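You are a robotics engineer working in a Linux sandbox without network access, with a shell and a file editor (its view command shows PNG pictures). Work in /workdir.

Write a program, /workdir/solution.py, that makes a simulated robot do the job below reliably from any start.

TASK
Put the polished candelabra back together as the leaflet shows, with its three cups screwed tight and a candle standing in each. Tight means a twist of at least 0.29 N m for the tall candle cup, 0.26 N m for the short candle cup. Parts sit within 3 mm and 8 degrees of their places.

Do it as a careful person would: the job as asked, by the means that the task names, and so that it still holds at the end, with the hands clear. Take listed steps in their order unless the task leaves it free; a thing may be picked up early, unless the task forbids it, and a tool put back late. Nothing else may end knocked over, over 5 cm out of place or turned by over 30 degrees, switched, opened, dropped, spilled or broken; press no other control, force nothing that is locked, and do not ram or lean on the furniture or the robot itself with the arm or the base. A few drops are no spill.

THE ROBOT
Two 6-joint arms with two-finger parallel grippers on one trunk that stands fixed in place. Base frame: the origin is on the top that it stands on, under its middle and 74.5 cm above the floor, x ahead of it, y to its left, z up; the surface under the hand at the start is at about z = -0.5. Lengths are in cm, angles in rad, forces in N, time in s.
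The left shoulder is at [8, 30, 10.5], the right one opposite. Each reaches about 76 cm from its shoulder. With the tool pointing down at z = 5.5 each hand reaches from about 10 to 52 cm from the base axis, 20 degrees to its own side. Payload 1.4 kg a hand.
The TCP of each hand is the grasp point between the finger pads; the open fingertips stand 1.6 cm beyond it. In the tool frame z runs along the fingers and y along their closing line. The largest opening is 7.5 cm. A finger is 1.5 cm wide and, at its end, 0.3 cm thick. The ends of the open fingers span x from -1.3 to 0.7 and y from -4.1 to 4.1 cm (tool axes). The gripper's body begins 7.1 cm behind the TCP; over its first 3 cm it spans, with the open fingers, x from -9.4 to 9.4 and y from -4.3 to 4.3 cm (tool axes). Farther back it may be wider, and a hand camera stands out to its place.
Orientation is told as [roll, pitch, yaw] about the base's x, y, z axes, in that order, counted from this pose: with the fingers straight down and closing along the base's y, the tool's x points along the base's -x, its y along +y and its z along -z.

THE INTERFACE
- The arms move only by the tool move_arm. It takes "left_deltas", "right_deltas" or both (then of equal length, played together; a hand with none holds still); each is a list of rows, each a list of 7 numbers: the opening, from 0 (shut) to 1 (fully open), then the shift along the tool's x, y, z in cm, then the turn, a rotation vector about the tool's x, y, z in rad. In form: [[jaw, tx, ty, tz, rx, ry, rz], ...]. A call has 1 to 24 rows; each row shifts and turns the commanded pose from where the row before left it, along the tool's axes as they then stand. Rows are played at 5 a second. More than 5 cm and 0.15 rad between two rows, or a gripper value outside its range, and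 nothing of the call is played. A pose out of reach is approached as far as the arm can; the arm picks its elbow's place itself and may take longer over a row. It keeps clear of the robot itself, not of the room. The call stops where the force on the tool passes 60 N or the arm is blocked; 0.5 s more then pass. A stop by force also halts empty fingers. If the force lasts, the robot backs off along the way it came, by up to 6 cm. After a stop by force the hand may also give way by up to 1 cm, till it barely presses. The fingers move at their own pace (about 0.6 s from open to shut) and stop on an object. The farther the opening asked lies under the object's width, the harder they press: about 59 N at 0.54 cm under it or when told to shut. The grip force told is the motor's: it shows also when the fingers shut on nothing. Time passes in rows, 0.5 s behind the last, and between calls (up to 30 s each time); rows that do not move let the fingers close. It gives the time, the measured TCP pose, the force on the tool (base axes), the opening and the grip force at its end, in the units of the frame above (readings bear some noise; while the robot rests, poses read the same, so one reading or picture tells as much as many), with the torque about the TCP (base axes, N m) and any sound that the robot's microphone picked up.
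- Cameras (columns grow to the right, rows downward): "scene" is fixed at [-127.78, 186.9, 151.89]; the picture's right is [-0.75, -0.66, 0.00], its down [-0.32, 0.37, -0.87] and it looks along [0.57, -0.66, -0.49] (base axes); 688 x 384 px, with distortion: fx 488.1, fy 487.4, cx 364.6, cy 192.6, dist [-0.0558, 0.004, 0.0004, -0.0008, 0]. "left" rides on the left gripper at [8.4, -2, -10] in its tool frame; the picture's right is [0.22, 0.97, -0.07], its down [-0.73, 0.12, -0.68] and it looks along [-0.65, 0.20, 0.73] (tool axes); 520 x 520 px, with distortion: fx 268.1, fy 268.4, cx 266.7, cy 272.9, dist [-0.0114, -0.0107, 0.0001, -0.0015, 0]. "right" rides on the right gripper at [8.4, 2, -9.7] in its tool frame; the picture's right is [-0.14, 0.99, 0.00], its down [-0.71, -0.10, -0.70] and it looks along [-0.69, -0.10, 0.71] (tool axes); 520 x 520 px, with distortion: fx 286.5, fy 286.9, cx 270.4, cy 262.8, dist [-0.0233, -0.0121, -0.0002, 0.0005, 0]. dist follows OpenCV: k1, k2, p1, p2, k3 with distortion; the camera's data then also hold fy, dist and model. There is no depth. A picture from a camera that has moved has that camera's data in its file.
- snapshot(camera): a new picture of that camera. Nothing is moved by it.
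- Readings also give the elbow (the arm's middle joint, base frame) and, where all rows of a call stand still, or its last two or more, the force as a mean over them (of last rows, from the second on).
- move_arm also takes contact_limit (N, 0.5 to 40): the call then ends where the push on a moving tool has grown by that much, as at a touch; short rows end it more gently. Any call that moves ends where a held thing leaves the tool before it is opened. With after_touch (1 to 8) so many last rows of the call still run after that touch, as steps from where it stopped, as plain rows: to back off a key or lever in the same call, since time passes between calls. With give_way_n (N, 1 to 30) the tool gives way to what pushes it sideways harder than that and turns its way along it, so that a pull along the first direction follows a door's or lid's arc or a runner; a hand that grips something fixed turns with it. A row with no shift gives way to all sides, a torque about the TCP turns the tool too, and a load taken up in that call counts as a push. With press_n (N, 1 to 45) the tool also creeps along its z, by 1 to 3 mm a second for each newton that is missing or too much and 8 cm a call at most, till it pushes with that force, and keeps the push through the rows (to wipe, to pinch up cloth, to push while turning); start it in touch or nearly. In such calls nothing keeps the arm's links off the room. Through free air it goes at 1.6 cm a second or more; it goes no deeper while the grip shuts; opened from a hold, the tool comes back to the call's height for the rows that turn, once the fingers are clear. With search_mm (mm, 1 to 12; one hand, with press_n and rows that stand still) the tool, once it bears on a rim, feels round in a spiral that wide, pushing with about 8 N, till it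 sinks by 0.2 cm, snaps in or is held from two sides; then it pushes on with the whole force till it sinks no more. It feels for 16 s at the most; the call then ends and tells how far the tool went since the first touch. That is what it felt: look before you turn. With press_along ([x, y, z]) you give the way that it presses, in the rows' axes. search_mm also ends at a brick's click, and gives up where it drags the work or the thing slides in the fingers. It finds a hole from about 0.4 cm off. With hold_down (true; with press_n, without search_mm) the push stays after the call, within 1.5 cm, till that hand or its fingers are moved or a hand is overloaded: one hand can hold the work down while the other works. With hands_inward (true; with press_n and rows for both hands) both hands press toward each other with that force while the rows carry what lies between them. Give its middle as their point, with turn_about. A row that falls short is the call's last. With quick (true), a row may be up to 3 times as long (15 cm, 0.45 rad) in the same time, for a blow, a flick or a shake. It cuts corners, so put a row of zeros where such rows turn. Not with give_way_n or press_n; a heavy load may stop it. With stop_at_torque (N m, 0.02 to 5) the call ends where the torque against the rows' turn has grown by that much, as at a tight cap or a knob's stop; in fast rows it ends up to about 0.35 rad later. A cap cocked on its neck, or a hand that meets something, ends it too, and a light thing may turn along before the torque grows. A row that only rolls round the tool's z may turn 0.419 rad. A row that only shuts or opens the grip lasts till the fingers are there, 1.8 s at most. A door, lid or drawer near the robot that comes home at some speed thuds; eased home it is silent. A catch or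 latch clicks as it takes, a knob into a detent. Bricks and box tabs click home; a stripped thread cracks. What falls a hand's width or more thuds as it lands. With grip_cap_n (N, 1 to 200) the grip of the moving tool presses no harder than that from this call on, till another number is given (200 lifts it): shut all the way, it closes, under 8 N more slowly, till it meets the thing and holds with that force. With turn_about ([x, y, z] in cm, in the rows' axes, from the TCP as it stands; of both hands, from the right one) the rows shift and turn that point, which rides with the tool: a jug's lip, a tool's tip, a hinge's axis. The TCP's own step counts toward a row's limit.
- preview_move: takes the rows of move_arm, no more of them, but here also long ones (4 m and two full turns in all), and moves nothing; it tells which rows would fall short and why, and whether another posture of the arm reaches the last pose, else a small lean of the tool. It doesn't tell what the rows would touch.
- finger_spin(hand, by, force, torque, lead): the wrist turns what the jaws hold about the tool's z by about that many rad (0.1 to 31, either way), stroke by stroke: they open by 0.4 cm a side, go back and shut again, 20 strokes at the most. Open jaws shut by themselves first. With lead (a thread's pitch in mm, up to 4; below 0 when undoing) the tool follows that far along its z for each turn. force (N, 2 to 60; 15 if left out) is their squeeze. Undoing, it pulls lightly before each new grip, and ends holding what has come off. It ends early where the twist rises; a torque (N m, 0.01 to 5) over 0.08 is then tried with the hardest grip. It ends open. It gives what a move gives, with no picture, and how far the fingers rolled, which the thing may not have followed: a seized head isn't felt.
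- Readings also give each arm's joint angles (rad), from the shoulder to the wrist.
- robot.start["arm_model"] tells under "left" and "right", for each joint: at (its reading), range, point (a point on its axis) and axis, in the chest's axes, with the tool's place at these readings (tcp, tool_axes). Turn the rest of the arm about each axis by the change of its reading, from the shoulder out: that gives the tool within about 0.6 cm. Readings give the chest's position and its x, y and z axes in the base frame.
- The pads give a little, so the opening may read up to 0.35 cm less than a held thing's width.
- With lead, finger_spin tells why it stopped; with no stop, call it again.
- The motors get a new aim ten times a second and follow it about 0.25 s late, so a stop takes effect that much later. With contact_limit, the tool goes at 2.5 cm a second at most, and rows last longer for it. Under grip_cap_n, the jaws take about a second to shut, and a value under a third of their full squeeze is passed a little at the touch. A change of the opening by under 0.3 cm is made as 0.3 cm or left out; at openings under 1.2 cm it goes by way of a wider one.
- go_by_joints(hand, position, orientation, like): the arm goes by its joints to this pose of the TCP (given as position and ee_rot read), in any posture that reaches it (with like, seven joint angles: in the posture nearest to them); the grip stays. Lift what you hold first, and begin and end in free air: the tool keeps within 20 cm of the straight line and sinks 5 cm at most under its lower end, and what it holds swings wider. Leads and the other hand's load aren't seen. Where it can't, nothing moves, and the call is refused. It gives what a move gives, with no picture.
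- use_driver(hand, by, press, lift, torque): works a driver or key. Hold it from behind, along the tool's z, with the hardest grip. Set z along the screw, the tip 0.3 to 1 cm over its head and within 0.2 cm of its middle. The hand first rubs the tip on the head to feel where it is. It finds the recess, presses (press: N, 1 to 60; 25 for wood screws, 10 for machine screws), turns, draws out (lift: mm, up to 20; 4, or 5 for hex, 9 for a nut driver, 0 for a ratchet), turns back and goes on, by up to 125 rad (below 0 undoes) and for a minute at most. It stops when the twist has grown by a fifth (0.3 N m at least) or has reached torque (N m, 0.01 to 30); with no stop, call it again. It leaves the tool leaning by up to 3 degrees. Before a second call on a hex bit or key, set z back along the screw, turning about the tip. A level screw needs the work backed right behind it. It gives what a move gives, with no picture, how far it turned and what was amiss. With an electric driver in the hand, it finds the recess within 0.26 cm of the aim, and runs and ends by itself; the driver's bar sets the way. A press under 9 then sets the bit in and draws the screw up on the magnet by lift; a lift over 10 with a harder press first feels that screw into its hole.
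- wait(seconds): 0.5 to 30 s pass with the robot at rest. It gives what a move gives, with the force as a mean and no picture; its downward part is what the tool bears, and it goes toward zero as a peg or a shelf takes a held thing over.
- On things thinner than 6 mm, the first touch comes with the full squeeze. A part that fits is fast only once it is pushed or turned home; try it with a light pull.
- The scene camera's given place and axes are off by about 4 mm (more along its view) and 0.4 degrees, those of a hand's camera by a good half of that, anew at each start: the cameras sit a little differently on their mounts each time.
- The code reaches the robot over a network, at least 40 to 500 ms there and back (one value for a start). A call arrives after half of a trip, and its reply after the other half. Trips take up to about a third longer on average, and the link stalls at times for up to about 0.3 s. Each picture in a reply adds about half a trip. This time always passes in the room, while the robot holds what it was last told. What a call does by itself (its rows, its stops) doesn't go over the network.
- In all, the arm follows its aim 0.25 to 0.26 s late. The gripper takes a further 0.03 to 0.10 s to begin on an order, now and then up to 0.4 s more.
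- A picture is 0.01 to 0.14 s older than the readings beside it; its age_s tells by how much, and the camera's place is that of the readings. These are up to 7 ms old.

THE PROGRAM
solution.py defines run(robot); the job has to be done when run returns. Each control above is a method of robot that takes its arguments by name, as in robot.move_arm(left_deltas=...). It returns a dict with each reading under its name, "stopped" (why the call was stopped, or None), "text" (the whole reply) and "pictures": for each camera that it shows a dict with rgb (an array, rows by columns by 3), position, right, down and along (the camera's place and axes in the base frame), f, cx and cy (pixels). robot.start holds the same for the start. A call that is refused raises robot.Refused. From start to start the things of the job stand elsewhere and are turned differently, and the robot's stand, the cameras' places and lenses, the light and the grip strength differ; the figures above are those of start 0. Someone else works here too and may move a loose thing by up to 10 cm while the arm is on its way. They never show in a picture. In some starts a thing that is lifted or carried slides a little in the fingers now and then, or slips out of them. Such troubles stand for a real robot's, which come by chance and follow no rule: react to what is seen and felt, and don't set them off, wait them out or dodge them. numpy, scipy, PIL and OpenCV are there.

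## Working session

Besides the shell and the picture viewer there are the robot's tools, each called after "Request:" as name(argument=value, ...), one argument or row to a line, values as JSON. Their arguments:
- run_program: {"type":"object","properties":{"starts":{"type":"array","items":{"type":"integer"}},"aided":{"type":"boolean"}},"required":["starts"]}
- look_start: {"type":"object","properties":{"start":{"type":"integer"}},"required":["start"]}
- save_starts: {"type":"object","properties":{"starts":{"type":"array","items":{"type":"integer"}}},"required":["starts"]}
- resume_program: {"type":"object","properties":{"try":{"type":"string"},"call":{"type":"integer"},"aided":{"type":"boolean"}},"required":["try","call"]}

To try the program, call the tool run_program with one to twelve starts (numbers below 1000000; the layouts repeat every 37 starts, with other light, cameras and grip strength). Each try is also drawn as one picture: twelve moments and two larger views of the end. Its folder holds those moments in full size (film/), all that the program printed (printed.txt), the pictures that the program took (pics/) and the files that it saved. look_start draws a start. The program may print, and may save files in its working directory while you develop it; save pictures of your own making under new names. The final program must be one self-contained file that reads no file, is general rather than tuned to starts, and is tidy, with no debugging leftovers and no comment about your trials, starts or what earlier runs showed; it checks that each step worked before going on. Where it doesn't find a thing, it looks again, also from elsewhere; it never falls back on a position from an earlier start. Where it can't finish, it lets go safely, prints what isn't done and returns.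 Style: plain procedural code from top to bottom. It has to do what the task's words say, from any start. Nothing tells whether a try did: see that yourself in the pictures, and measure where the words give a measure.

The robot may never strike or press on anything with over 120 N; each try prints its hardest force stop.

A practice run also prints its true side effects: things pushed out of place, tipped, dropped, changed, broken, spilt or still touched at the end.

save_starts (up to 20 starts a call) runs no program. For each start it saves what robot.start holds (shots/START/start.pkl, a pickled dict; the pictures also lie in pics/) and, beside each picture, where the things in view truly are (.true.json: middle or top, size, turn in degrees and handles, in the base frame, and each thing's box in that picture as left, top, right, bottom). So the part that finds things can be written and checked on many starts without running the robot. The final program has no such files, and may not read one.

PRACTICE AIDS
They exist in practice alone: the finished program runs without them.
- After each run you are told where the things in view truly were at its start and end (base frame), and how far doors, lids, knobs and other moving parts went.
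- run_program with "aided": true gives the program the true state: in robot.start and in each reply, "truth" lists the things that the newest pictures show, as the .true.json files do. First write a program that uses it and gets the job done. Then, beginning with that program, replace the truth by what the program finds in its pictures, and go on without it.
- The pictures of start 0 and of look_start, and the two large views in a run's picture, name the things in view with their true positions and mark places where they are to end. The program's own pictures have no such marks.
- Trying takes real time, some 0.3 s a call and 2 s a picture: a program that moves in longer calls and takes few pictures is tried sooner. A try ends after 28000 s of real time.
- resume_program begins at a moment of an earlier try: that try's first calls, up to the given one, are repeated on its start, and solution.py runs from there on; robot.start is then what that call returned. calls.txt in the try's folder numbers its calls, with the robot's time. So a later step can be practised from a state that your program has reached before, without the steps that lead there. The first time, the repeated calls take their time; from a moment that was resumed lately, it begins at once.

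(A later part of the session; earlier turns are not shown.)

```bash
cd /workdir/dev; cat src/a_kin.py src/b_cal.py
```

```text
"""Puts the candelabra together: stem, arm, tall cup, drip pans, short cups, candles.

Lengths are in cm and angles in rad. A pose is a pair (position, rotation matrix) in the base frame.
"""
from functools import cache
from itertools import islice

import cv2
import numpy as np
from scipy import ndimage
from scipy.sparse.csgraph import dijkstra
from scipy.spatial import ConvexHull
from scipy.spatial.distance import cdist
from scipy.spatial.transform import Rotation

# ---------------------------------------------------------------- geometry

UP = np.array([0.0, 0.0, 1.0])
DOWN = np.diag([-1.0, 1.0, -1.0])


def norm(v):
    return np.linalg.norm(v, axis=-1)


def unit(v):
    v = np.asarray(v, float)
    return v / np.maximum(norm(v), 1e-9)[..., None]


def turn(vector):
    return Rotation.from_rotvec(vector).as_matrix()


def turn_vector(R):
    return Rotation.from_matrix(R).as_rotvec()


def about(axis, angle):
    """Rotations about the x (0), y (1) or z (2) axis."""
    angle = np.asarray(angle, float)
    R = np.zeros(angle.shape + (3, 3))
    j, k = (axis + 1) % 3, (axis + 2) % 3
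    R[..., axis, axis] = 1
    R[..., j, j] = R[..., k, k] = np.cos(angle)
    R[..., k, j] = np.sin(angle)
    R[..., j, k] = -np.sin(angle)
    return R


def inverse(R):
    return np.swapaxes(R, -1, -2)


def angle_between(a, b):
    return np.arccos(np.clip((unit(a) * unit(b)).sum(-1), -1, 1))


def swing(a, b):
    """The shortest rotation that takes direction a to direction b."""
    return turn(unit(np.cross(a, b) + [1e-12, 0, 0]) * angle_between(a, b))


def heading(v):
    return np.arctan2(v[..., 1], v[..., 0])


def wrap(angle, period=2 * np.pi):
    return (angle + period / 2) % period - period / 2


def grid(*axes):
    return [g.ravel() for g in np.meshgrid(*axes, indexing='ij')]


# ---------------------------------------------------------------- the arms

SIDE = {'left': 1.0, 'right': -1.0}
OTHER = {'left': 'right', 'right': 'left'}
UPPER_ARM, FOREARM, FOREARM_BEND, WRIST = 26.40, 25.226, 0.2403, 7.40
TCP_FROM_WRIST = np.array([4.40, 0.0, 16.63])
JOINT_LOW = np.array([-2.5, -1.536, 0.035, -1.536, -1.536, -2.059])
JOINT_HIGH = np.array([2.5, 2.059, 3.054, 1.536, 1.536, 2.059])

# What the readings miss, for each arm: six joint offsets, six joint flexes (per N m),
# the shift and turn of the camera on its bracket, and a shift and turn of the whole arm.
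ERROR_MEAN = np.r_[np.zeros(6), np.radians([0, 0.04, 0.06, 0.22, 0.6, 0.1]), np.zeros(12)]
ERROR_SPREAD = np.r_[np.radians([3, 0.7, 0.7, 3, 3, 3, 0.01, 0.03, 0.05, 0.12, 0.25, 0.4]),
                     0.3, 0.25, 0.3, np.radians([0.25, 0.25, 0.25]), 1.5, 1.5, 1.5, np.radians([0.3, 0.3, 0.01])]
ERROR = {hand: ERROR_MEAN.copy() for hand in SIDE}
MOUNT = {}


def shoulder(hand):
    return np.array([6.0, 30.0 * SIDE[hand], 10.5])


def mirrored(hand, q):
    """Joint angles of the right arm, for either arm."""
    s = -SIDE[hand]
    return np.asarray(q) * [s, 1, 1, 1, s, s]


def forward(hand, q):
    """Tool position, tool rotation and the places of the joints."""
    a = np.moveaxis(np.asarray(q, float), -1, 0)
    out = np.stack([np.cos(a[0]), np.sin(a[0]), 0 * a[0]], -1)
    pitch = a[1] + a[2] + a[3]
    joints = [shoulder(hand) + 2 * out]
    for length, lean in (UPPER_ARM, a[1]), (FOREARM, a[1] + a[2] - FOREARM_BEND), (WRIST, pitch):
        joints.append(joints[-1] + length * (np.sin(lean)[..., None] * out + np.cos(lean)[..., None] * UP))
    R = about(2, a[0]) @ about(1, pitch - np.pi) @ about(0, -a[4]) @ DOWN @ about(2, a[5])
    return joints[-1] + R @ TCP_FROM_WRIST, R, np.stack(joints, -2)


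def backward(hand, p, R):
    """Joint angles for a tool pose; out of reach, the elbow comes out straight."""
    w = p - R @ TCP_FROM_WRIST - shoulder(hand)
    M = about(2, -heading(w)) @ R @ DOWN
    pitch = np.arctan2(M[..., 0, 2], M[..., 2, 2]) + np.pi
    r = norm(w[..., :2]) - 2 - WRIST * np.sin(pitch)
    z = w[..., 2] - WRIST * np.cos(pitch)
    bend = np.arccos(np.clip((r * r + z * z - UPPER_ARM ** 2 - FOREARM ** 2) / (2 * UPPER_ARM * FOREARM), -1, 1))
    lean = np.arctan2(r, z) - np.arctan2(FOREARM * np.sin(bend), UPPER_ARM + FOREARM * np.cos(bend))
    elbow = bend + FOREARM_BEND
    return np.stack([heading(w), lean, elbow, pitch - lean - elbow, np.arcsin(np.clip(M[..., 1, 2], -1, 1)),
                     -np.arctan2(M[..., 1, 0], M[..., 1, 1])], -1)


def gravity_torques(hand, q):
    _, R, joints = forward(hand, q)
    j = np.moveaxis(joints, -2, 0)
    masses = [((j[0] + j[1]) / 2, 1.47), ((j[1] + j[2]) / 2, 0.98), (0.3 * j[2] + 0.7 * j[3], 0.47),
              (j[3] + R @ [0, 0, 2.0], 0.4), (j[3] + R @ [1.5, 0, 8.0], 0.75)]
    across = about(2, q[..., 0])[..., 1]
    axes = [across, across, across, (R @ about(2, -q[..., 5]))[..., 0], R[..., 2]]
    torques = np.zeros(q.shape)
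    for k, axis in enumerate(axes):
        lever = sum((centre - j[min(k, 3)]) * mass for centre, mass in masses[k:])
        torques[..., k + 1] = 0.0981 * (lever[..., 0] * axis[..., 1] - lever[..., 1] * axis[..., 0])
    return torques


def joint_errors(hand, q, error):
    return error[:6] + error[6:12] * gravity_torques(hand, q)


def link_angles(hand, p, R):
    """The angles at which the links truly stand with the tool at a pose."""
    lean = turn(ERROR[hand][21:])
    return backward(hand, (p - ERROR[hand][18:21] - shoulder(hand)) @ lean + shoulder(hand), lean.T @ R)


def motor_angles(hand, p, R):
    """What the motors have to read for the tool to be truly at a pose."""
    q = link_angles(hand, p, R)
    return q - joint_errors(hand, q - ERROR[hand][:6], ERROR[hand])


def true_pose(hand, q):
    p, R, _ = forward(hand, q + joint_errors(hand, q, ERROR[hand]))
    lean = turn(ERROR[hand][21:])
    return (p - shoulder(hand)) @ lean.T + shoulder(hand) + ERROR[hand][18:21], lean @ R


def joint_margin(hand, p, R):
    """How far the joints stay from their ends and from a straight elbow; below 0 out of reach."""
    q = link_angles(hand, p, R)
    both = np.stack([q, q - ERROR[hand][:6]])
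    return np.minimum(np.minimum(both - JOINT_LOW, JOINT_HIGH - both).min(-1).min(0), (q[..., 2] - 0.55) / 2)


def camera_pose(hand, p, R, error):
    return p + R @ (MOUNT[hand][0] + error[12:15]), R @ turn(error[15:18]) @ MOUNT[hand][1]


def read_pose(reply, hand):
    R = Rotation.from_euler('xyz', reply[hand + '_ee_rot']).as_matrix() @ DOWN
    return np.array(reply[hand + '_position'], float), R


# ---------------------------------------------------------------- pictures and calibration

def picture_axes(picture):
    return Rotation.from_matrix(np.c_[picture['right'], picture['down'], picture['along']]).as_matrix()


def note_mount(reply, hand):
    p, R = read_pose(reply, hand)
    picture = reply['pictures'][hand]
    MOUNT[hand] = R.T @ (picture['position'] - p), R.T @ picture_axes(picture)


def make_view(hand, picture, width):
    """A hand's picture without distortion, with the true poses of its camera and tool."""
    K = np.array([[picture['f'], 0, picture['cx']], [0, picture.get('fy', picture['f']), picture['cy']], [0, 0, 1]])
    size = picture['rgb'].shape[1::-1]
    maps = cv2.initUndistortRectifyMap(K, np.array(picture.get('dist', np.zeros(5))), None, K, size, cv2.CV_32FC1)
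    R = picture_axes(picture) @ MOUNT[hand][1].T
    view = {'hand': hand, 'K': K, 'width': width, 'q': backward(hand, picture['position'] - R @ MOUNT[hand][0], R),
            'rgb': cv2.remap(np.ascontiguousarray(picture['rgb']), *maps, cv2.INTER_CUBIC,
                             borderMode=cv2.BORDER_REPLICATE)}
    place_view(view, np.zeros(6))
    return view


def place_view(view, play):
    view['play'] = play
    view['tool'] = true_pose(view['hand'], view['q'] + play)
    view['p'], view['R'] = camera_pose(view['hand'], *view['tool'], ERROR[view['hand']])


def project(view, points):
    """Pixels and depths of points."""
    c = (points - view['p']) @ view['R'] @ view['K'].T
    return c[..., :2] / np.maximum(c[..., 2:], 0.3), c[..., 2]


def rays(view, pixels):
    """Directions of pixels, in the camera's axes."""
    return unit(np.c_[pixels, np.ones(len(pixels))] @ np.linalg.inv(view['K']).T)


def matched_rays(views):
    """For each two views that overlap: their numbers and the rays to the spots that both show."""
    sift = cv2.SIFT_create(contrastThreshold=0.012, nfeatures=2500)
    spots, looks, pairs = [], [], []
    for view in views:
        grey = cv2.cvtColor(view['rgb'], cv2.COLOR_RGB2GRAY)
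        keys, look = sift.detectAndCompute(cv2.normalize(grey, None, 0, 255, cv2.NORM_MINMAX), None)
        spots.append(rays(view, np.array([key.pt for key in keys]) - 0.25))
        looks.append(np.sqrt(look / np.maximum(look.sum(1, keepdims=True), 1)))
    for i, first in enumerate(views):
        for j, second in enumerate(views[:i]):
            alike = looks[i] @ looks[j].T
            own, partner = np.arange(len(alike)), alike.argmax(1)
            best, mutual = alike[own, partner], alike.argmax(0)[partner] == own
            alike[own, partner] = 0
            a, b = spots[i], spots[j][partner]
            miss = np.cross(a @ first['R'].T, b @ second['R'].T) @ unit(first['p'] - second['p'])
            keep = mutual & (1 - best < 0.65 * (1 - alike.max(1))) & (np.abs(miss) < 0.2) & (norm(a - b) > 0.02)
            if keep.sum() < 20:
                continue
            a, b = a[keep], b[keep]
            _, inliers = cv2.findEssentialMat(a[:, :2] / a[:, 2:], b[:, :2] / b[:, 2:], np.eye(3), cv2.RANSAC,
                                              0.999, 0.004)
            if inliers is not None and np.count_nonzero(inliers) >= 15:
                pairs.append((i, j, a[inliers[:, 0] > 0], b[inliers[:, 0] > 0]))
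    return pairs


def camera_slopes(view, play):
    """How a view's camera shifts and turns with its arm's errors (24) and the play of its joints (6)."""
    hand = view['hand']
    q = view['q'] + play
    steps = np.vstack([np.zeros(6), 1e-5 * np.eye(6)])
    p, R = camera_pose(hand, *true_pose(hand, q + steps), ERROR[hand])
    joints = np.c_[p[1:] - p[0], turn_vector(R[1:] @ R[0].T)].T / 1e-5
    return np.c_[joints, joints * gravity_torques(hand, q), np.kron(np.eye(2), view['tool'][1]),
                 np.eye(6, 3), np.c_[np.cross(np.eye(3), p[0] - shoulder(hand)), np.eye(3)].T], joints


def calibrate(views):
    """Finds the arms' errors that make the rays of matched spots meet. Gives the typical miss in rad."""
    pairs = matched_rays(views)
    n = len(views)
    mean = np.r_[ERROR_MEAN, ERROR_MEAN, np.zeros(6 * n)]
    trust = 1 / np.r_[ERROR_SPREAD, ERROR_SPREAD, np.tile(np.radians([0.06, 0.04, 0.04, 0.08, 0.1, 0.12]), n)] ** 2
    x = mean.copy()
    for step in range(26):
        ERROR['left'], ERROR['right'] = x[:24].copy(), x[24:48].copy()
        slopes = np.zeros((6 * n, len(x)))
        for k, view in enumerate(views):
            own, arm = slice(48 + 6 * k, 54 + 6 * k), slice(0, 24) if view['hand'] == 'left' else slice(24, 48)
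            place_view(view, x[own])
            slopes[6 * k:6 * k + 6, arm], slopes[6 * k:6 * k + 6, own] = camera_slopes(view, x[own])
        H, g, misses = np.zeros((6 * n, 6 * n)), np.zeros(6 * n), [[1.0]]
        for k, view in enumerate(views):
            # The fingertips are never far from where they are read; that ties the pictures to the base frame.
            J = np.c_[np.eye(3), np.cross(np.eye(3), view['tool'][0] - view['p']).T]
            H[6 * k:6 * k + 6, 6 * k:6 * k + 6] = J.T @ J
            g[6 * k:6 * k + 6] = J.T @ (view['tool'][0] - forward(view['hand'], view['q'])[0])
        tolerance = max(0.0012, 0.06 * 0.75 ** step)
        for i, j, a, b in pairs:
            a, b, t = a @ views[i]['R'].T, b @ views[j]['R'].T, views[i]['p'] - views[j]['p']
            ab, bt, ta = np.cross(a, b), np.cross(b, t), np.cross(t, a)
            size = np.hypot(norm(bt), norm(ta))
            miss = ab @ t / size
            grow = (miss / size)[:, None]
            shift = ab - grow * (np.cross(a, ta) + np.cross(bt, b))
            J = np.c_[shift, np.cross(a, bt) - grow * (a @ t)[:, None] * ta,
                      -shift, np.cross(b, ta) + grow * (b @ t)[:, None] * bt] / size[:, None]
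            weight = min(1.0, 60 / len(miss)) / (tolerance ** 2 + miss ** 2)
            index = np.r_[6 * i:6 * i + 6, 6 * j:6 * j + 6]
            H[np.ix_(index, index)] += J.T @ (J * weight[:, None])
            g[index] += J.T @ (weight * miss)
            misses.append(np.abs(miss))
        x -= np.linalg.solve(slopes.T @ H @ slopes + np.diag(trust), slopes.T @ g + trust * (x - mean))
    return np.median(np.concatenate(misses))
```

```bash
cd /workdir/dev; cat src/c_shape.py src/d_models.py src/e_see.py src/f_find.py
```

```text
# ---------------------------------------------------------------- shapes
# A shape is a union of convex pieces. A thing is a shape with a place 'p', a rotation 'R' and a 'size'.

BRASS, STEEL, DARK, WAX, WOOD = range(5)


def circle(radius, z, x=0.0, sides=32):
    a = np.arange(sides) * 2 * np.pi / sides
    radius *= 2 / (1 + np.cos(np.pi / sides))
    return np.c_[x + radius * np.cos(a), radius * np.sin(a), np.full(sides, z)]


def rectangle(half_x, half_y, z):
    return np.array([[half_x, half_y, z], [-half_x, half_y, z], [-half_x, -half_y, z], [half_x, -half_y, z]])


def block(low, high, material):
    return [(np.array(grid(*zip(low, high)), float).T, material)]


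def lathe(profile, material, x=0.0):
    """The convex pieces of a turned part, from its (radius, height) pairs."""
    runs = [[profile[0]]]
    for before, (r, z), after in zip(profile, profile[1:], profile[2:] + [None]):
        runs[-1].append((r, z))
        if after and (r - before[0]) * (after[1] - z) < (z - before[1]) * (after[0] - r):
            runs.append([(r, z)])
    return [(np.vstack([circle(r, z, x) for r, z in run]), material) for run in runs if run[-1][1] > run[0][1]]


def tube(path, radius, material):
    pieces = []
    for a, b in zip(np.array(path[:-1], float), np.array(path[1:], float)):
        ring = circle(radius, 0, sides=16) @ swing(UP, b - a).T
        pieces.append((np.vstack([ring + a, ring + b]), material))
    return pieces


def make_shape(pieces, marks=(), spacing=0.22):
    """Face planes for casting rays, and points along the edges for outlines.

    Marks are level loops on top faces, such as holes, each with the material that lies around it.
    """
    planes, edges = [], []
    for corners, material in pieces:
        hull = ConvexHull(corners)
        faces = hull.equations
        planes.append(np.unique(faces.round(4), axis=0))
        for i, k in zip(*np.nonzero(hull.neighbors > np.arange(len(faces))[:, None])):
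            j = hull.neighbors[i, k]
            if faces[i, :3] @ faces[j, :3] < 0.99999:
                a, b = corners[np.delete(hull.simplices[i], k)]
                edges.append((a, b, faces[i], faces[j], faces[i, :3] + faces[j, :3], material, 0))
    for loop, material in marks:
        for a, b in zip(loop, np.roll(loop, -1, 0)):
            edges.append((a, b, [0, 0, 1, -a[2] - 1], [0, 0, 0, -1], np.cross(UP, b - a), material, 1))
    rows = []
    for a, b, *rest in edges:
        count = max(1, round(norm(b - a) / spacing))
        rows += [np.hstack([a + (b - a) * (k + 0.5) / count, (b - a) / count, *rest]) for k in range(count)]
    rows = np.array(rows)
    corners = np.vstack([corners for corners, _ in pieces + list(marks)])
    middle = (corners.min(0) + corners.max(0)) / 2
    return {'planes': np.vstack(planes), 'starts': np.cumsum([0] + [len(p) for p in planes[:-1]]),
            'materials': np.array([material for _, material in pieces]),
            'middle': middle, 'half': corners.max(0) - middle, 'radius': norm(corners - middle).max(),
            'points': rows[:, :3], 'steps': rows[:, 3:6], 'faces': rows[:, 6:14].reshape(-1, 2, 4),
            'outward': unit(rows[:, 14:17]), 'material': rows[:, 17].astype(int), 'mark': rows[:, 18] > 0}


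def make_thing(kind, p, R, size=1.0):
    return {'kind': kind, 'p': np.array(p, float), 'R': np.array(R, float), 'size': size}


def to_world(thing, points):
    return thing['p'] + thing['size'] * np.asarray(points, float) @ thing['R'].T


def to_local(thing, points):
    return (points - thing['p']) @ thing['R'] / thing['size']


def middle_of(thing):
    return to_world(thing, SHAPES[thing['kind']]['middle'])


BOARD_HALF, BOARD_THICKNESS = (33.45, 16.25), 0.85
RACK = (16.1, 7.5, 0.0), (32.5, 11.4, 2.3)
PROFILES = {
    'stem': [(1.52, 0), (1.52, 0.45), (1.15, 0.8), (1.62, 1.45), (1.78, 2.05), (1.6, 2.85), (1.2, 3.9), (1.0, 4.9),
             (1.42, 5.35), (1.42, 5.72)],
    'tall cup': [(1.22, 0), (1.22, 0.5), (0.82, 0.95), (0.82, 1.9), (2.36, 2.52), (2.36, 2.76), (1.42, 2.85), (1.42, 4.9),
                 (1.52, 4.97), (1.52, 5.2)],
    'short cup': [(1.03, 0), (1.03, 0.35), (0.75, 0.6), (0.75, 1.15), (1.42, 1.75), (1.42, 3.5), (1.52, 3.57), (1.52, 3.8)],
    'pan': [(1.6, 0), (2.5, 0.55), (2.5, 1.14)],
    'candle': [(1.0, 0), (1.0, 9.85), (0.4, 11.48)],
}
BORES = {'stem': 0.72, 'tall cup': 1.12, 'short cup': 1.12, 'pan': 2.22}
SHAPES = {kind: make_shape(lathe(PROFILES[kind], BRASS), [(circle(bore, PROFILES[kind][-1][1]), BRASS)])
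          for kind, bore in BORES.items()}
SHAPES['candle'] = make_shape(lathe(PROFILES['candle'], WAX))
SHAPES['board'] = make_shape(block(*RACK, WOOD), [(rectangle(32.25, 15.05, 0), WOOD)], spacing=1.0)

COLLAR_TOP, SQUARE_TOP, ROD_TOP = 3.12, 9.72, 11.2
SHAPES['foot'] = make_shape(
    block((-5.3, -5.3, 0), (5.3, 5.3, 1.38), DARK)
    + lathe([(4.4, 1.38), (4.4, 1.7), (3.27, 2.47), (1.8, 2.77), (1.8, COLLAR_TOP)], BRASS)
    + block((-0.47, -0.47, COLLAR_TOP), (0.47, 0.47, SQUARE_TOP), STEEL) + lathe([(0.37, SQUARE_TOP), (0.37, ROD_TOP)], STEEL))

HUB_HALF, HUB_TOP, STUD_X, STUD_TOP = 1.35, 1.12, 8.45, 2.55
SCROLL = np.array([[x, 1.6 * np.sin(2 * np.pi * (x - 1.15) / 6.4), 0.55] for x in (1.3, 2, 2.5, 3, 3.5, 5.2, 5.7, 6.2, 6.7, 7.4)])
SHAPES['arm'] = make_shape(
    block((-HUB_HALF, -HUB_HALF, 0), (HUB_HALF, HUB_HALF, HUB_TOP), BRASS)
    + [piece for s in (1, -1) for piece in tube(SCROLL * [s, s, 1], 0.41, BRASS)
       + lathe([(1.36, 0), (1.36, HUB_TOP)], BRASS, s * STUD_X) + lathe([(0.29, HUB_TOP), (0.29, STUD_TOP)], STEEL, s * STUD_X)],
    [(rectangle(0.525, 0.525, HUB_TOP), BRASS)])

# Around the board: the board itself, the table, the leaning leaflet, the laundry and the high side table.
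SHAPES['room'] = make_shape(
    block((-33.45, -16.25, -9), (33.45, 16.25, 0), WOOD) + block((-99, -99, -30), (99, 99, -BOARD_THICKNESS), WOOD)
    + [(np.array([[x, y, z] for x in (-38, 38) for y, z in ((17.2, -1), (29.5, 27), (50, 27), (50, -1))]), WOOD)]
    + block((43, -32, -1), (80, 3, 6.5), WOOD) + block((-99, -60, -1), (-54, 60, 60), WOOD), spacing=50)
SHAPES['stand'] = make_shape(
    block((1.5, 18.5, -2), (9.7, 41.5, 1.5), DARK) + block((1.5, -41.5, -2), (9.7, -18.5, 1.5), DARK)
    + tube([(6, 30, 0), (6, 30, 14)], 4.6, DARK) + tube([(6, -30, 0), (6, -30, 14)], 4.6, DARK)
    + tube([(0, 0, -1), (0, 0, 90)], 6, DARK), spacing=50)
FINGER = [(np.array([[0.7, 0, 1.5], [-0.5, 0, 1.5], [0.7, 0.3, 1.5], [-0.5, 0.3, 1.5], [0.7, 0.8, -1.2], [-3.0, 0.7, -1.2],
                     [0.7, 0.2, -6.0], [0.7, 1.2, -6.0], [-7.5, 0.2, -6.0], [-7.5, 1.2, -6.0]]), DARK),
          (np.array([[0.7, 0.1, -1.2], [0.7, 0.8, -1.2], [-2.5, 0.5, -1.2], [0.7, 2.4, -5.2], [0.7, 2.4, -7.3],
                     [0.7, 0.3, -7.3], [-4.0, 2.4, -7.3], [-4.0, 0.3, -7.3]]), DARK)]
FINGER += block((-9.4, 0.2, -6.0), (-5.0, 1.4, -4.5), DARK)
SHAPES['finger'] = make_shape(FINGER, spacing=3)
SHAPES['palm'] = make_shape(block((-9.4, -4.4, -10), (0.9, 4.4, -6.3), DARK) + tube([(-4.4, 0, -10), (-4.4, 0, -20)], 3.6, DARK)
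                            + tube([(-2, 0, -11.5), (9, 0, -11.5)], 1.5, DARK), spacing=3)


# ---------------------------------------------------------------- fitting shapes to pictures

WHITE, WOOD_YELLOW = {}, {}
FREE, LEVEL = np.array([1, 1, 1, 0.4, 0.4, 0.4, 1e-4]), np.array([1, 1, 1, 1e-4, 1e-4, 0.4, 1e-4])


def hand_things(p, R, width):
    """A hand, as things that hide others."""
    return [make_thing('palm', p, R)] + [make_thing('finger', p + R[:, 1] * s * width / 2, R * [1, s, 1]) for s in (1, -1)]


def cast(origin, directions, things):
    """How far rays go till they meet one of the things, and the material there (-1 for none)."""
    distance, material = np.full(len(directions), np.inf), np.full(len(directions), -1)
    for thing in things:
        shape = SHAPES[thing['kind']]
        o, d = to_local(thing, origin), directions @ thing['R']
        near = np.nonzero(norm(np.cross(d, shape['middle'] - o)) < shape['radius'])[0]
        if len(near) == 0:
            continue
        slope = (shape['planes'][:, :3] @ d[near].T).astype(np.float32) + 1e-12
        t = -(shape['planes'] @ np.r_[o, 1]).astype(np.float32)[:, None] / slope
        enter = np.maximum.reduceat(np.where(slope < 0, t, 0), shape['starts'])
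        leave = np.minimum.reduceat(np.where(slope > 0, t, np.inf), shape['starts'])
        enter = np.where(enter < leave, enter * thing['size'], np.inf)
        closer = enter.min(0) < distance[near]
        distance[near[closer]] = enter.min(0)[closer]
        material[near[closer]] = shape['materials'][enter.argmin(0)[closer]]
    return distance, material


def sample(image, pixels):
    flat = pixels.reshape(-1, 2).astype(np.float32)
    padded = np.resize(flat, (len(flat) // 1000 + 1, 1000, 2))
    values = cv2.remap(image, padded, None, cv2.INTER_LINEAR)
    return values.reshape((-1,) + image.shape[2:])[:len(flat)].reshape(pixels.shape[:-1] + image.shape[2:]).astype(np.float32)


def tints(view):
    """How yellow and how red each pixel is."""
    r, g, b = cv2.split((cv2.GaussianBlur(view['rgb'].astype(np.float32), (0, 0), 0.6) + 4) / WHITE[view['hand']])
    return np.log((r + g) / (2 * b)), np.log(r / g)


def ramp(values, low, high):
    return np.clip((values - low) / (high - low), 0, 1)


def mark_open(view, things):
    """Notes where none of the things hides the picture."""
    rows, columns = view['rgb'].shape[:2]
    v, u = np.mgrid[4:rows:8, 4:columns:8]
    directions = rays(view, np.c_[u.ravel(), v.ravel()]) @ view['R'].T
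    hidden = cast(view['p'], directions, things)[1].reshape(u.shape) >= 0
    view['open'] = (cv2.resize(hidden.astype(np.float32), (columns, rows)) == 0).astype(np.uint8)


def mark_colours(view):
    """Notes where the picture shows brass and the red of the candles."""
    yellow, red = tints(view)
    wood = WOOD_YELLOW[view['hand']]
    stripe = ramp(red - 0.55 * yellow, 0.15, 0.4)
    view['brass'] = (255 * ramp(yellow, wood + 0.06, wood + 0.26) * (1 - stripe)).astype(np.uint8)
    view['red'] = (255 * stripe).astype(np.uint8)


def outline(view, thing, others, around=None):
    """The points of a thing's outline that a view shows, with their outward normals in the picture."""
    shape = SHAPES[thing['kind']]
    facing = shape['faces'] @ np.r_[to_local(thing, view['p']), 1] > 0
    index = np.nonzero(facing[:, 0] != facing[:, 1])[0]
    points = to_world(thing, shape['points'][index])
    pixels, depth = project(view, points)
    inside = (depth > 2) & (pixels > 6).all(1) & (pixels < np.array(view['rgb'].shape[1::-1]) - 7).all(1)
    if around is not None:
        inside &= norm(points - around) < 4
    index, points, pixels = index[inside], points[inside], pixels[inside]
    along = project(view, points + shape['steps'][index] @ thing['R'].T)[0] - pixels
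    outward = project(view, points + 0.05 * shape['outward'][index] @ thing['R'].T)[0] - pixels
    normals = unit(along[:, ::-1] * [1, -1])
    normals *= np.where((normals * outward).sum(1) < 0, -1, 1)[:, None]
    distance, behind = cast(view['p'], rays(view, pixels + 0.8 * normals) @ view['R'].T, [thing] + others + view['hands'])
    material, mark = shape['material'][index], shape['mark'][index]
    seen = (distance > norm(points - view['p']) - 0.5 * mark) & (mark | (behind != material))
    return {'points': points[seen], 'pixels': pixels[seen], 'normals': normals[seen], 'material': material[seen],
            'mark': mark[seen], 'length': np.minimum(norm(along[seen]), 5)}


def edge_scores(view, edge, reach):
    """How much the picture looks like the thing's edge at steps across its outline."""
    offsets = np.arange(-reach - 2.5, reach + 2.6, 0.5)
    pixels = edge['pixels'][:, None] + offsets[:, None] * edge['normals'][:, None]
    colour = sample(view['rgb'], pixels)
    change = norm(colour[:, 6:-4] - colour[:, 4:-6])
    brass = ndimage.uniform_filter1d(sample(view['brass'], pixels) / 255, 3, axis=1)
    leaves_brass = np.clip(brass[:, 1:-9] - brass[:, 9:-1], 0, 1)
    change *= np.where((edge['material'] == BRASS)[:, None] & ~edge['mark'][:, None], 0.25 + 0.75 * leaves_brass, 1)
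    return offsets[5:-5], (change / (change.max(1, keepdims=True) + 5)) ** 2


def fit(thing, views, others=(), spread=FREE, reaches=(8, 4, 3), around=None):
    """Moves a thing till its outline lies on the views' edges. Spread: how far shift, turn and size may go."""
    start, thing = thing, dict(thing)
    trust = 1 / np.asarray(spread, float) ** 2
    for reach in reaches:
        pivot = middle_of(thing)
        slopes, scores, weights = [], [], []
        for view in views:
            edge = outline(view, thing, list(others), around)
            if len(edge['points']) < 5:
                continue
            offsets, score = edge_scores(view, edge, reach)
            moved = project(view, edge['points'][:, None] + 1e-3 * np.eye(3))[0] - edge['pixels'][:, None]
            push, lever = (moved * edge['normals'][:, None]).sum(2) / 1e-3, edge['points'] - pivot
            slopes.append(np.c_[push, np.cross(lever, push), (lever * push).sum(1)])
            scores.append(score)
            weights.append(edge['length'] / 5)
        if not slopes:
            break
        J, scores, weights = np.vstack(slopes), np.vstack(scores), np.concatenate(weights)
        gone = np.r_[pivot - middle_of(start), turn_vector(thing['R'] @ start['R'].T), thing['size'] / start['size'] - 1]
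        x = np.zeros(7)
        for blur in np.geomspace(reach / 1.5, max(0.8, reach / 5), 8):
            pull = scores * np.exp(-0.5 * ((offsets - (J @ x)[:, None]) / blur) ** 2)
            mass = pull.sum(1) + 1e-9
            w = weights * mass / (mass + 1) / blur ** 2
            x = np.linalg.solve(J.T @ (J * w[:, None]) + np.diag(trust), J.T @ (w * (pull @ offsets) / mass) - trust * gone)
        R = turn(x[3:6])
        thing.update(p=pivot + x[:3] + (1 + x[6]) * R @ (thing['p'] - pivot), R=R @ thing['R'], size=thing['size'] * (1 + x[6]))
    return thing


def likeness(thing, views, others=(), around=None):
    """The share of a thing's outline that the views bear out."""
    found, total = 0.0, 10.0
    for view in views:
        edge = outline(view, thing, list(others), around)
        if len(edge['points']) >= 5:
            offsets, scores = edge_scores(view, edge, 5)
            sharp = ramp(scores[:, np.abs(offsets) <= 1].max(1), 0.15, 0.65)
            inside, outside = (sample(view['brass'], edge['pixels'] + step * edge['normals']) / 255 for step in (-1.5, 3))
            agree = np.where((edge['material'] == BRASS) & ~edge['mark'], (sharp + ramp(inside - outside, 0.1, 0.5)) / 2, sharp)
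            found += edge['length'] @ agree
            total += edge['length'].sum()
    return found / total


# ---------------------------------------------------------------- finding things

def seen_values(view, image, points):
    """An image's values at points in the room; nan where the view does not show them."""
    pixels, depth = project(view, points)
    return np.where((depth > 2) & (sample(view['open'], pixels) > 0), sample(image, pixels), np.nan)


def mean_seen(views, images, points, doubt=0.01):
    total, count = np.zeros(points.shape[:-1]), np.zeros(points.shape[:-1])
    for view, image in zip(views, images):
        values = seen_values(view, image, points)
        total += np.nan_to_num(values)
        count += np.isfinite(values)
    return total / (count + doubt)


def find_board(views):
    """Finds the green board, and from it the colours in which each camera shows grey and wood."""
    for hand in SIDE:
        own = [view for view in views if view['hand'] == hand]
        grey = np.median([view['rgb'][view['open'] == 0].mean(0) + 4 for view in own], 0)
        WHITE[hand] = (grey / grey[1]).astype(np.float32)
    yellows = [tints(view)[0] for view in views]
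    x, y = np.mgrid[5:62:0.5, -60:60:0.5]
    top = np.stack([x, y, 0 * x + 0.3], -1)
    green = mean_seen(views, [(tints(view)[1] < -0.04).astype(np.uint8) for view in views], top) > 0.5
    labels, _ = ndimage.label(ndimage.binary_opening(green, iterations=2))
    mat = labels == np.bincount(labels.ravel())[1:].argmax() + 1
    centre, sides, angle = cv2.minAreaRect(np.c_[x[mat], y[mat]].astype(np.float32))
    yaw = wrap(np.radians(angle) + (np.pi / 2 if sides[0] > sides[1] else 0), np.pi) - np.pi / 2
    board = make_thing('board', [*centre, 0.3], about(2, yaw), max(sides) / 64.2)
    local = to_local(board, top)
    table = ((np.abs(local[..., 0]) > 35) | (local[..., 1] < -18)) & (np.abs(local[..., 0]) < 43) & (local[..., 1] < 14) & (x > 11)
    for hand in SIDE:
        WOOD_YELLOW[hand] = np.nanpercentile([seen_values(view, yellow, top[table])
                                              for view, yellow in zip(views, yellows) if view['hand'] == hand], 65)
    for view in views:
        mark_colours(view)
    return fit(board, views, spread=[2, 2, 2, 0.05, 0.05, 0.1, 0.05], reaches=(10, 6, 3))


def level_frame(board, views):
    """Turns the calibrated frame about the board's middle till the board lies level in it."""
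    R = swing(board['R'][:, 2], UP)
    for hand, error in ERROR.items():
        error[18:21] = R @ (shoulder(hand) + error[18:21] - board['p']) + board['p'] - shoulder(hand)
        error[21:] = turn_vector(R @ turn(error[21:]))
    for view in views:
        place_view(view, view['play'])
    board['R'] = R @ board['R']


# How far the axis of each kind leans when it rests on a level surface.
RESTS = {'stem': (0, 96, 180), 'tall cup': (0, 66, 110, 180), 'short cup': (0, 82, 180), 'pan': (0, 180), 'arm': (0, 180),
         'candle': (0, 90), 'foot': (0,)}
CELL = 0.4


def resting_turns(kind):
    if kind == 'arm':
        return [about(2, yaw) @ about(0, np.radians(lean)) for lean in RESTS[kind] for yaw in np.radians(np.arange(0, 180, 4))]
    counts = {lean: 4 * (kind == 'foot') or (1 if lean % 180 == 0 else 16) for lean in RESTS[kind]}
    whole = np.pi / 2 if kind == 'foot' else 2 * np.pi
    return [about(2, whole * k / count) @ about(1, np.radians(lean)) for lean, count in counts.items() for k in range(count)]


def resting(kind, R, spot, size):
    """A thing that rests with its middle over a spot."""
    shape = SHAPES[kind]
    return make_thing(kind, spot - size * np.r_[(R @ shape['middle'])[:2], (shape['points'] @ R[2]).min()], R, size)


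@cache
def body_and_halo(kind):
    """Points inside a shape, and points just around it."""
    shape = SHAPES[kind]
    points = shape['middle'] + (shape['half'] + 1) * np.random.default_rng(0).uniform(-1, 1, (6000, 3))
    distance = distance_to([make_thing(kind, [0, 0, 0], np.eye(3))], points)
    if kind == 'foot':
        distance[(np.abs(points[:, 2] - 2.2) > 0.9) & (distance < 0)] = 0.5
    return points[distance < -0.1][:80], points[(distance > 0.3) & (distance < 0.9)][:120]


def nearest_views(views, point, count=5):
    showing = [view for view in views if np.isfinite(seen_values(view, view['open'], point[None]))[0]]
    return sorted(showing, key=lambda view: norm(view['p'] - point))[:count]


def guesses(kind, votes, corner, board):
    """Poses, best first, at which a kind of thing would fill the cells that show its colour."""
    thick = ndimage.binary_dilation(ndimage.uniform_filter(votes, 2).max(2) > 0.3, iterations=2)
    thick[:28], thick[-28:], thick[:, :28], thick[:, -28:] = False, False, False, False
    cells = np.argwhere(thick)
    beyond = (np.abs(to_local(board, corner + CELL * np.c_[cells, 0 * cells[:, 0]])[:, :2]) - BOARD_HALF).max(1)
    cells = np.vstack([np.c_[cells, np.full(len(cells), level)][where] for level, where in ((1, beyond > -1), (3, beyond < 2))])
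    if len(cells) == 0:
        return
    things = [resting(kind, R, np.zeros(3), board['size']) for R in resting_turns(kind)]
    strides = np.array(votes.strides) // votes.itemsize
    fill = np.array([[votes.take((cells @ strides)[:, None] + np.rint(to_world(thing, points) / CELL).astype(int) @ strides).mean(1)
                      for points in body_and_halo(kind)] for thing in things])
    rating = fill[:, 0] - fill[:, 1]
    while rating.max() > 0.1:
        near = norm(cells[:, :2] - cells[rating.max(0).argmax(), :2]) * CELL < 2.2
        for k in np.argsort(-rating[:, near].max(1))[:4 if len(things) > 4 else 2]:
            yield dict(things[k], p=things[k]['p'] + corner + CELL * cells[near][rating[k, near].argmax()], rating=rating[k, near].max())
        rating[:, near] = 0


def find_things(views, kinds, board, known):
    """Finds things of the listed kinds in what the known things leave open of the views."""
    for view in views:
        mark_open(view, view['hands'] + known)
    corner = np.array([-6, board['p'][1] - 58, board['p'][2] - 3 * CELL])
    cells = corner + CELL * np.moveaxis(np.mgrid[:185, :290, :20], 0, -1)
    local = to_local(board, cells)
    in_reach = (cells[..., 0] > 5) & (local[..., 0] > -47) & (local[..., 0] < 43) & (local[..., 1] < 18.5) & (local[..., 2] < 6.3)
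    candidates = []
    for colour in 'brass', 'red':
        wanted = [kind for kind in kinds if (kind == 'candle') == (colour == 'red')]
        if wanted:
            votes = np.zeros(in_reach.shape, np.float32)
            votes[in_reach] = mean_seen(views, [view[colour] for view in views], cells[in_reach], 0.5) / 255
            for kind in sorted(set(wanted)):
                for guess in islice(guesses(kind, votes, corner, board), 4 * len(wanted) + 8):
                    nearest = nearest_views(views, middle_of(guess))
                    thing = fit(guess, nearest, known, reaches=(7, 4, 2))
                    candidates.append((likeness(thing, nearest, known), thing))
    return candidates
```

```bash
cd /workdir/dev; cat src/g_room.py src/h_move.py src/i_grip.py
```

```text
# ---------------------------------------------------------------- keeping clear

THINGS = {}
HELD = {hand: None for hand in SIDE}
ARM = {hand: {} for hand in SIDE}
PARK = [-0.1, -0.7, 1.9, 1.1, 0, 0]
RANDOM = np.random.default_rng(0)

# Balls (x, y, z, radius) that fill a finger, from its pad outward, and the rest of the hand, in the tool's axes.
FINGER_BALLS = np.array([
    [0.4, 0.15, 1.3, 0.3], [-0.3, 0.15, 1.3, 0.3], [0.4, 0.2, 0.6, 0.3], [-0.3, 0.2, 0.6, 0.3], [-1.0, 0.2, 0.6, 0.3],
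    [0.35, 0.3, -0.2, 0.35], [-0.7, 0.3, -0.2, 0.35], [-1.7, 0.3, -0.2, 0.35], [0.3, 0.4, -1.2, 0.45],
    [-1.2, 0.4, -1.2, 0.45], [-2.6, 0.4, -1.2, 0.45], [0.1, 0.65, -2.4, 0.65], [-1.8, 0.6, -2.4, 0.6],
    [-3.7, 0.5, -2.4, 0.5], [-0.2, 0.95, -3.7, 0.95], [-2.6, 0.8, -3.7, 0.8], [-4.9, 0.6, -3.8, 0.6],
    [-0.4, 1.2, -5.4, 1.2], [-3.0, 1.2, -5.4, 1.2], [-6.2, 0.8, -5.0, 0.9], [-8.5, 0.8, -5.5, 1.0]])
HAND_BALLS = np.array([[x, y, -8.4, 2.2] for x in (-7.4, -4.3, -1.2) for y in (-2.7, 0, 2.7)]
                      + [[-4.4, 0, -12.5, 3.6], [-4.4, 0, -16.6, 3.8], [2.5, 0, -11.5, 2.0], [5.5, 0, -11.5, 2.0]])


def hand_balls(hand, width, held=None):
    finger = FINGER_BALLS + [0, width / 2, 0, 0]
    balls = [finger, finger * [1, -1, 1, 1], HAND_BALLS, [[*(MOUNT[hand][0] - 1.3 * MOUNT[hand][1][:, 2]), 2.7]]]
    if held:
        points = SHAPES[held['kind']]['points']
        balls.append(np.c_[to_world(held, points[np.linspace(0, len(points) - 1, 60).astype(int)]), np.zeros(60)])
    return np.vstack(balls)


def link_balls(hand, q):
    """Middles and radii of balls that fill an arm from the shoulder to the wrist."""
    _, R, joints = forward(hand, q)
    j = np.moveaxis(joints + ERROR[hand][18:21], -2, 0)
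    motor = -(R @ about(2, -q[..., 5]))[..., 0]
    middles = [j[k] + (j[k + 1] - j[k]) * t for k in (0, 1) for t in (0, 0.2, 0.4, 0.6, 0.8)]
    middles += [j[2], j[3] + 3.5 * motor, j[3] + 6.5 * motor]
    return np.stack(middles, -2), np.array([5.5, 4.8, 4.2, 4.2, 4.8, 6.5, 5.5, 4.8, 4.4, 4.2, 4.6, 3.4, 3.4])


def distance_to(things, points, radii=0.0):
    """How far balls are from the nearest of the things; negative inside."""
    flat, radii = points.reshape(-1, 3), np.broadcast_to(radii, points.shape[:-1]).ravel()
    distance = np.full(len(flat), 99.0)
    for thing in things:
        shape = SHAPES[thing['kind']]
        local = to_local(thing, flat)
        outside = norm(np.maximum(np.abs(local - shape['middle']) - shape['half'], 0))
        near = np.nonzero(outside < radii + 4)[0]
        for some in np.array_split(near, len(near) // 4000 + 1):
            heights = shape['planes'].astype(np.float32) @ np.c_[local[some], np.ones(len(some))].T.astype(np.float32)
            outside[some] = np.min([piece.max(0) for piece in np.split(heights, shape['starts'][1:])], 0)
        distance = np.minimum(distance, outside * thing['size'])
    return (distance - radii).reshape(points.shape[:-1])


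def clearance(hand, p, R, width, held=None, ignore=(), give=0.0, low=False):
    """How far an arm stays from everything at tool poses.

    All but the fingers count as thicker by give. With low, the fingertips may come right down to a surface.
    """
    balls = hand_balls(hand, width, held)
    links, link_radii = link_balls(hand, link_angles(hand, p, R))
    middles = np.concatenate([p[:, None] + balls[:, :3] @ inverse(R), links[:, 3:]], 1)
    radii = np.r_[balls[:, 3], link_radii[3:]]
    radii = np.broadcast_to(radii + give * (radii > 1.5), middles.shape[:2])
    gaps = distance_to([THINGS['room']], middles, radii)
    if low:
        gaps = np.where(radii < 0.4, 8 * gaps + 0.8, gaps)
    gaps = np.minimum(gaps, distance_to([THINGS[name] for name in THINGS.keys() - {'room', *ignore}], middles, radii))
    other = ARM[OTHER[hand]]
    others = hand_balls(OTHER[hand], other['width'], HELD[OTHER[hand]])
    others = np.vstack([np.c_[other['p'] + others[:, :3] @ other['R'].T, others[:, 3]],
                        np.c_[link_balls(OTHER[hand], link_angles(OTHER[hand], other['p'], other['R']))]])
    near = cdist(middles.reshape(-1, 3), others[::-4, :3]).min(1).reshape(gaps.shape) < 22
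    apart = (cdist(middles[near], others[:, :3]) - others[:, 3]).min(1, initial=99)
    gaps[near] = np.minimum(gaps[near], apart - radii[near] - 1)
    own = (norm(middles[:, 30:len(balls), None] - links[:, None, :9]) - link_radii[:9]).min(2) - balls[30:, 3]
    return np.minimum(gaps.min(1), own.min(1))


def joint_line(hand, start, goal, step=4.8, step_turn=0.145):
    """Joint angles along a line, so that the tool's steps fit into rows."""
    count = 1
    while True:
        q = np.linspace(start, goal, count + 1)
        p, R, _ = forward(hand, q)
        excess = max(norm(np.diff(p, axis=0)).max() / step, norm(turn_vector(R[1:] @ inverse(R[:-1]))).max() / step_turn)
        if excess <= 1:
            return q[1:]
        count = max(count + 1, int(count * excess))


def plan_way(hand, start, goal, width):
    """Motor angles by way of which an arm gets to a goal well clear of everything, or None."""
    def gaps(q):
        return clearance(hand, *true_pose(hand, q), width, HELD[hand])

    ends = np.array([start, goal])
    end_gaps = gaps(ends)
    for wanted, count in (2.5, 0), (2.5, 60), (1.5, 150):
        corners = np.array([start, goal, mirrored(hand, PARK)])
        nodes = RANDOM.dirichlet([0.5, 0.5, 0.4], count) @ corners
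        nodes += RANDOM.normal(size=(count, 6)) * RANDOM.uniform(0, 0.4, (count, 1))
        nodes[:, 1:4] -= RANDOM.uniform(0, 1, (count, 1)) * [0.3, 0.15, 0.1]
        nodes = np.clip(np.vstack([corners[2:], nodes]), JOINT_LOW + [0.1, 0.1, 0.6, 0.1, 0.15, 0.05], JOINT_HIGH - 0.1)
        nodes = np.vstack([ends, nodes[(gaps(nodes) > wanted + 1) & (count > 0)]])
        cost = cdist(nodes, nodes, 'minkowski', w=[3, 3, 3, 1, 1, 1]) + 0.3
        checked = set()
        for _ in range(count + 1):
            before = dijkstra(cost, indices=1, return_predecessors=True)[1]
            way = [0]
            while way[-1] not in (1, -9999):
                way.append(before[way[-1]])
            if way[-1] != 1:
                break
            for i, j in zip(way, way[1:]):
                if (i, j) not in checked:
                    q = joint_line(hand, nodes[i], nodes[j], 1.5, 0.1)
                    needed = np.minimum(wanted, (end_gaps - 0.2 + 6 * cdist(q, ends)).min(1))
                    if (gaps(q) < needed).any():
                        cost[i, j] = cost[j, i] = np.inf
                        break
                    checked.add((i, j))
            else:
                return nodes[way[1:]]
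    return None


# ---------------------------------------------------------------- moving

FULL_OPENING = 7.5


class Trouble(Exception):
    """A step did not go as planned."""


def note_readings(reply):
    for hand, arm in ARM.items():
        arm['q'] = backward(hand, *read_pose(reply, hand))
        arm['p'], arm['R'] = true_pose(hand, arm['q'])
        arm['width'] = reply[hand + '_gripper_width']


def play(robot, hand, angles, **options):
    """Commands an arm through motor angles, one for each row. Gives the last reply."""
    arm = ARM[hand]
    angles = np.vstack([joint_line(hand, a, b) for a, b in zip([aimed_angles(hand), *angles], angles)])
    for batch in np.array_split(angles, (len(angles) + 23) // 24):
        rows = []
        for p, R in zip(*forward(hand, batch)[:2]):
            last_p, last_R = arm['aim']
            rows.append([arm['opening'] / FULL_OPENING, *((p - last_p) @ last_R).tolist(), *turn_vector(last_R.T @ R).tolist()])
            arm['aim'] = p, R
        reply = robot.move_arm(**{hand + '_deltas': rows}, **options)
        note_readings(reply)
        if reply['stopped']:
            arm['aim'] = read_pose(reply, hand)
            break
    return reply


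def aimed_angles(hand):
    return backward(hand, *ARM[hand]['aim'])


def sweep(robot, hand, goal):
    """Moves the joints straight to motor angles, and eases in so that the arm does not swing."""
    start = aimed_angles(hand)
    q = np.vstack([start, joint_line(hand, start, goal)])
    if play(robot, hand, np.vstack([q[1:-1], q[-1] + np.outer([0.45, 0.12, 0, 0], q[-2] - q[-1])]))['stopped']:
        raise Trouble('the %s arm was stopped on its way' % hand)


def travel(robot, hand, goal, opening=None):
    """Takes an arm through free air to motor angles."""
    arm = ARM[hand]
    way = plan_way(hand, arm['q'], goal, max(arm['width'], opening or 0))
    if way is None:
        raise Trouble('no free way for the %s arm' % hand)
    arm['opening'] = opening or arm['opening']
    for q in way:
        sweep(robot, hand, q)


def follow(robot, hand, p, R, **options):
    """Leads the tool through true poses, one for each row."""
    return play(robot, hand, motor_angles(hand, np.array(p), np.array(R)) + ARM[hand]['sag'], **options)


def glide(robot, hand, p, R, step=1.0, **options):
    """Moves the tool straight to a true pose."""
    arm = ARM[hand]
    rotation = turn_vector(R @ arm['R'].T)
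    share = np.linspace(0, 1, int(max(norm(p - arm['p']) / step, norm(rotation) / 0.08)) + 2)[1:, None]
    return follow(robot, hand, arm['p'] + share * (p - arm['p']), turn(share * rotation) @ arm['R'], **options)


def reach(robot, hand, p, R, step=1.0, tolerance=0.04):
    """Glides to a pose in free air, and goes on till the readings are there."""
    arm = ARM[hand]
    for _ in range(5):
        if glide(robot, hand, p, R, step)['stopped']:
            raise Trouble('the %s hand met something' % hand)
        if norm(arm['p'] - p) < tolerance:
            break
        arm['sag'] = np.clip(arm['sag'] + 0.8 * (motor_angles(hand, p, R) - arm['q']), -0.02, 0.02)


def set_jaws(robot, hand, opening, **options):
    ARM[hand]['opening'] = opening
    return play(robot, hand, [aimed_angles(hand)], **options)


def park(robot, hand):
    if norm(ARM[hand]['q'] - mirrored(hand, PARK)) > 0.1:
        travel(robot, hand, mirrored(hand, PARK))


# ---------------------------------------------------------------- looking

def both_hands():
    return [thing for arm in ARM.values() for thing in hand_things(arm['p'], arm['R'], arm['width'])]


def take_view(robot, hand):
    view = make_view(hand, robot.snapshot(camera=hand)['pictures'][hand], ARM[hand]['width'])
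    view['hands'] = both_hands()
    mark_open(view, hand_things(*view['tool'], view['width']))
    if WOOD_YELLOW:
        mark_colours(view)
    return view


def viewpoints(hand, target, liking, distances=(11, 22), ignore=()):
    """Motor angles, best first, at which a hand's camera sees a point. Liking rates the camera's offsets from it."""
    count = 12000
    outward = unit(RANDOM.normal(size=(count, 3)))
    outward[:, 2] = np.abs(outward[:, 2]) - 0.1
    outward = unit(outward)
    offsets = outward * RANDOM.uniform(*distances, (count, 1))
    spots = unit(np.c_[RANDOM.uniform(-0.45, 0.45, count), RANDOM.uniform(-0.55, -0.25, count), np.ones(count)])
    sight = spots @ MOUNT[hand][1].T
    R = turn(outward * RANDOM.uniform(-np.pi, np.pi, (count, 1))) @ turn(
        unit(np.cross(outward, sight)) * angle_between(sight, -outward)[:, None])
    p = target + offsets - R @ MOUNT[hand][0]
    q = backward(hand, p, R)
    rating = np.where(joint_margin(hand, p, R) > 0.06, liking(offsets) - 0.25 * norm(q - ARM[hand]['q']), -np.inf)
    best = np.argsort(-rating)[:np.isfinite(rating).sum()]
    other = ARM[OTHER[hand]]
    screens = hand_things(other['p'], other['R'], other['width']) + [t for name, t in THINGS.items() if name not in ignore]
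    for some in np.array_split(best, len(best) // 40 + 1):
        some = some[cast(target, outward[some], screens)[0] > norm(offsets[some])]
        if len(some):
            for k in some[clearance(hand, p[some], R[some], ARM[hand]['width'], HELD[hand]) > 1.8]:
                yield motor_angles(hand, p[k], R[k])


def look_at(robot, hand, target, liking, distances=(11, 22), ignore=()):
    """Brings a hand's camera to a good place to see a point. Tells whether it got there."""
    for _, goal in zip(range(4), viewpoints(hand, target, liking, distances, ignore)):
        if plan_way(hand, ARM[hand]['q'], goal, FULL_OPENING) is not None:
            travel(robot, hand, goal, FULL_OPENING)
            return True
    return False


# ---------------------------------------------------------------- gripping

# For each kind: the height on its axis where it is held, the point of the pads that comes there, and its width there.
GRIPS = {'stem': (2.2, [-0.1, 0, 0.4], 3.5), 'arm': (0.95, [0.15, 0, 1.0], 2.7), 'tall cup': (4.4, [0, 0, 0.6], 3.0),
         'pan': (0.95, [0.15, 0, 1.0], 5.0), 'short cup': (2.9, [0, 0, 0.6], 3.0), 'candle': (7.5, [-0.2, 0, 0.2], 2.0)}
AROUND = np.radians(np.arange(0, 360, 10))


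def grip_poses(thing, around, tilt):
    """Tool poses that hold a thing, turned around its axis and tilted about the closing line, camera downward."""
    height, bite, _ = GRIPS[thing['kind']]
    R = thing['R'] @ about(2, around) @ about(1, -np.asarray(tilt)) @ DOWN
    return to_world(thing, [0, 0, height]) - R @ bite, R


def held_thing(hand, tool=None):
    p, R = tool or (ARM[hand]['p'], ARM[hand]['R'])
    return dict(HELD[hand], p=p + R @ HELD[hand]['p'], R=R @ HELD[hand]['R'])


def note_held(hand, thing, tool):
    HELD[hand] = dict(thing, p=(thing['p'] - tool[0]) @ tool[1], R=tool[1].T @ thing['R'])


def rate_poses(hand, p, R, width, lift, ignore):
    """How well an arm can come straight down to tool poses; -inf where it cannot."""
    margin = np.minimum(joint_margin(hand, p, R), joint_margin(hand, p + lift * UP, R))
    rating = np.full(len(p), -np.inf)
    good = np.nonzero(margin > 0.03)[0]
    gap = np.full(len(good), 1.2)
    for height in np.linspace(0, lift, 3):
        if len(good):
            gap = np.minimum(gap, clearance(hand, p[good] + height * UP, R[good], width, ignore=ignore, give=0.5, low=True))
            good, gap = good[gap > 0.1], gap[gap > 0.1]
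    rating[good] = np.log(gap) + np.log(np.minimum(margin[good], 0.2) / 0.2)
    return rating


def grip_turns(thing):
    """The turns around a thing's axis at which the fingers can close on it level."""
    if thing['kind'] == 'arm':
        return np.array([0, np.pi])
    if thing['R'][2, 2] > 0.97:
        return AROUND
    return np.arctan2(thing['R'][2, 1], thing['R'][2, 0]) + np.array([0, np.pi])


def rate_grips(hand, thing, tilts, spare, lift, ignore=()):
    """For each tilt, the best turn around the thing's axis and its rating."""
    turns = grip_turns(thing)
    tilt, around = grid(tilts, turns)
    width = GRIPS[thing['kind']][2] * thing['size'] + spare
    rating = rate_poses(hand, *grip_poses(thing, around, tilt), width, lift, ignore).reshape(len(tilts), -1)
    return turns[rating.argmax(1)], rating.max(1)
```

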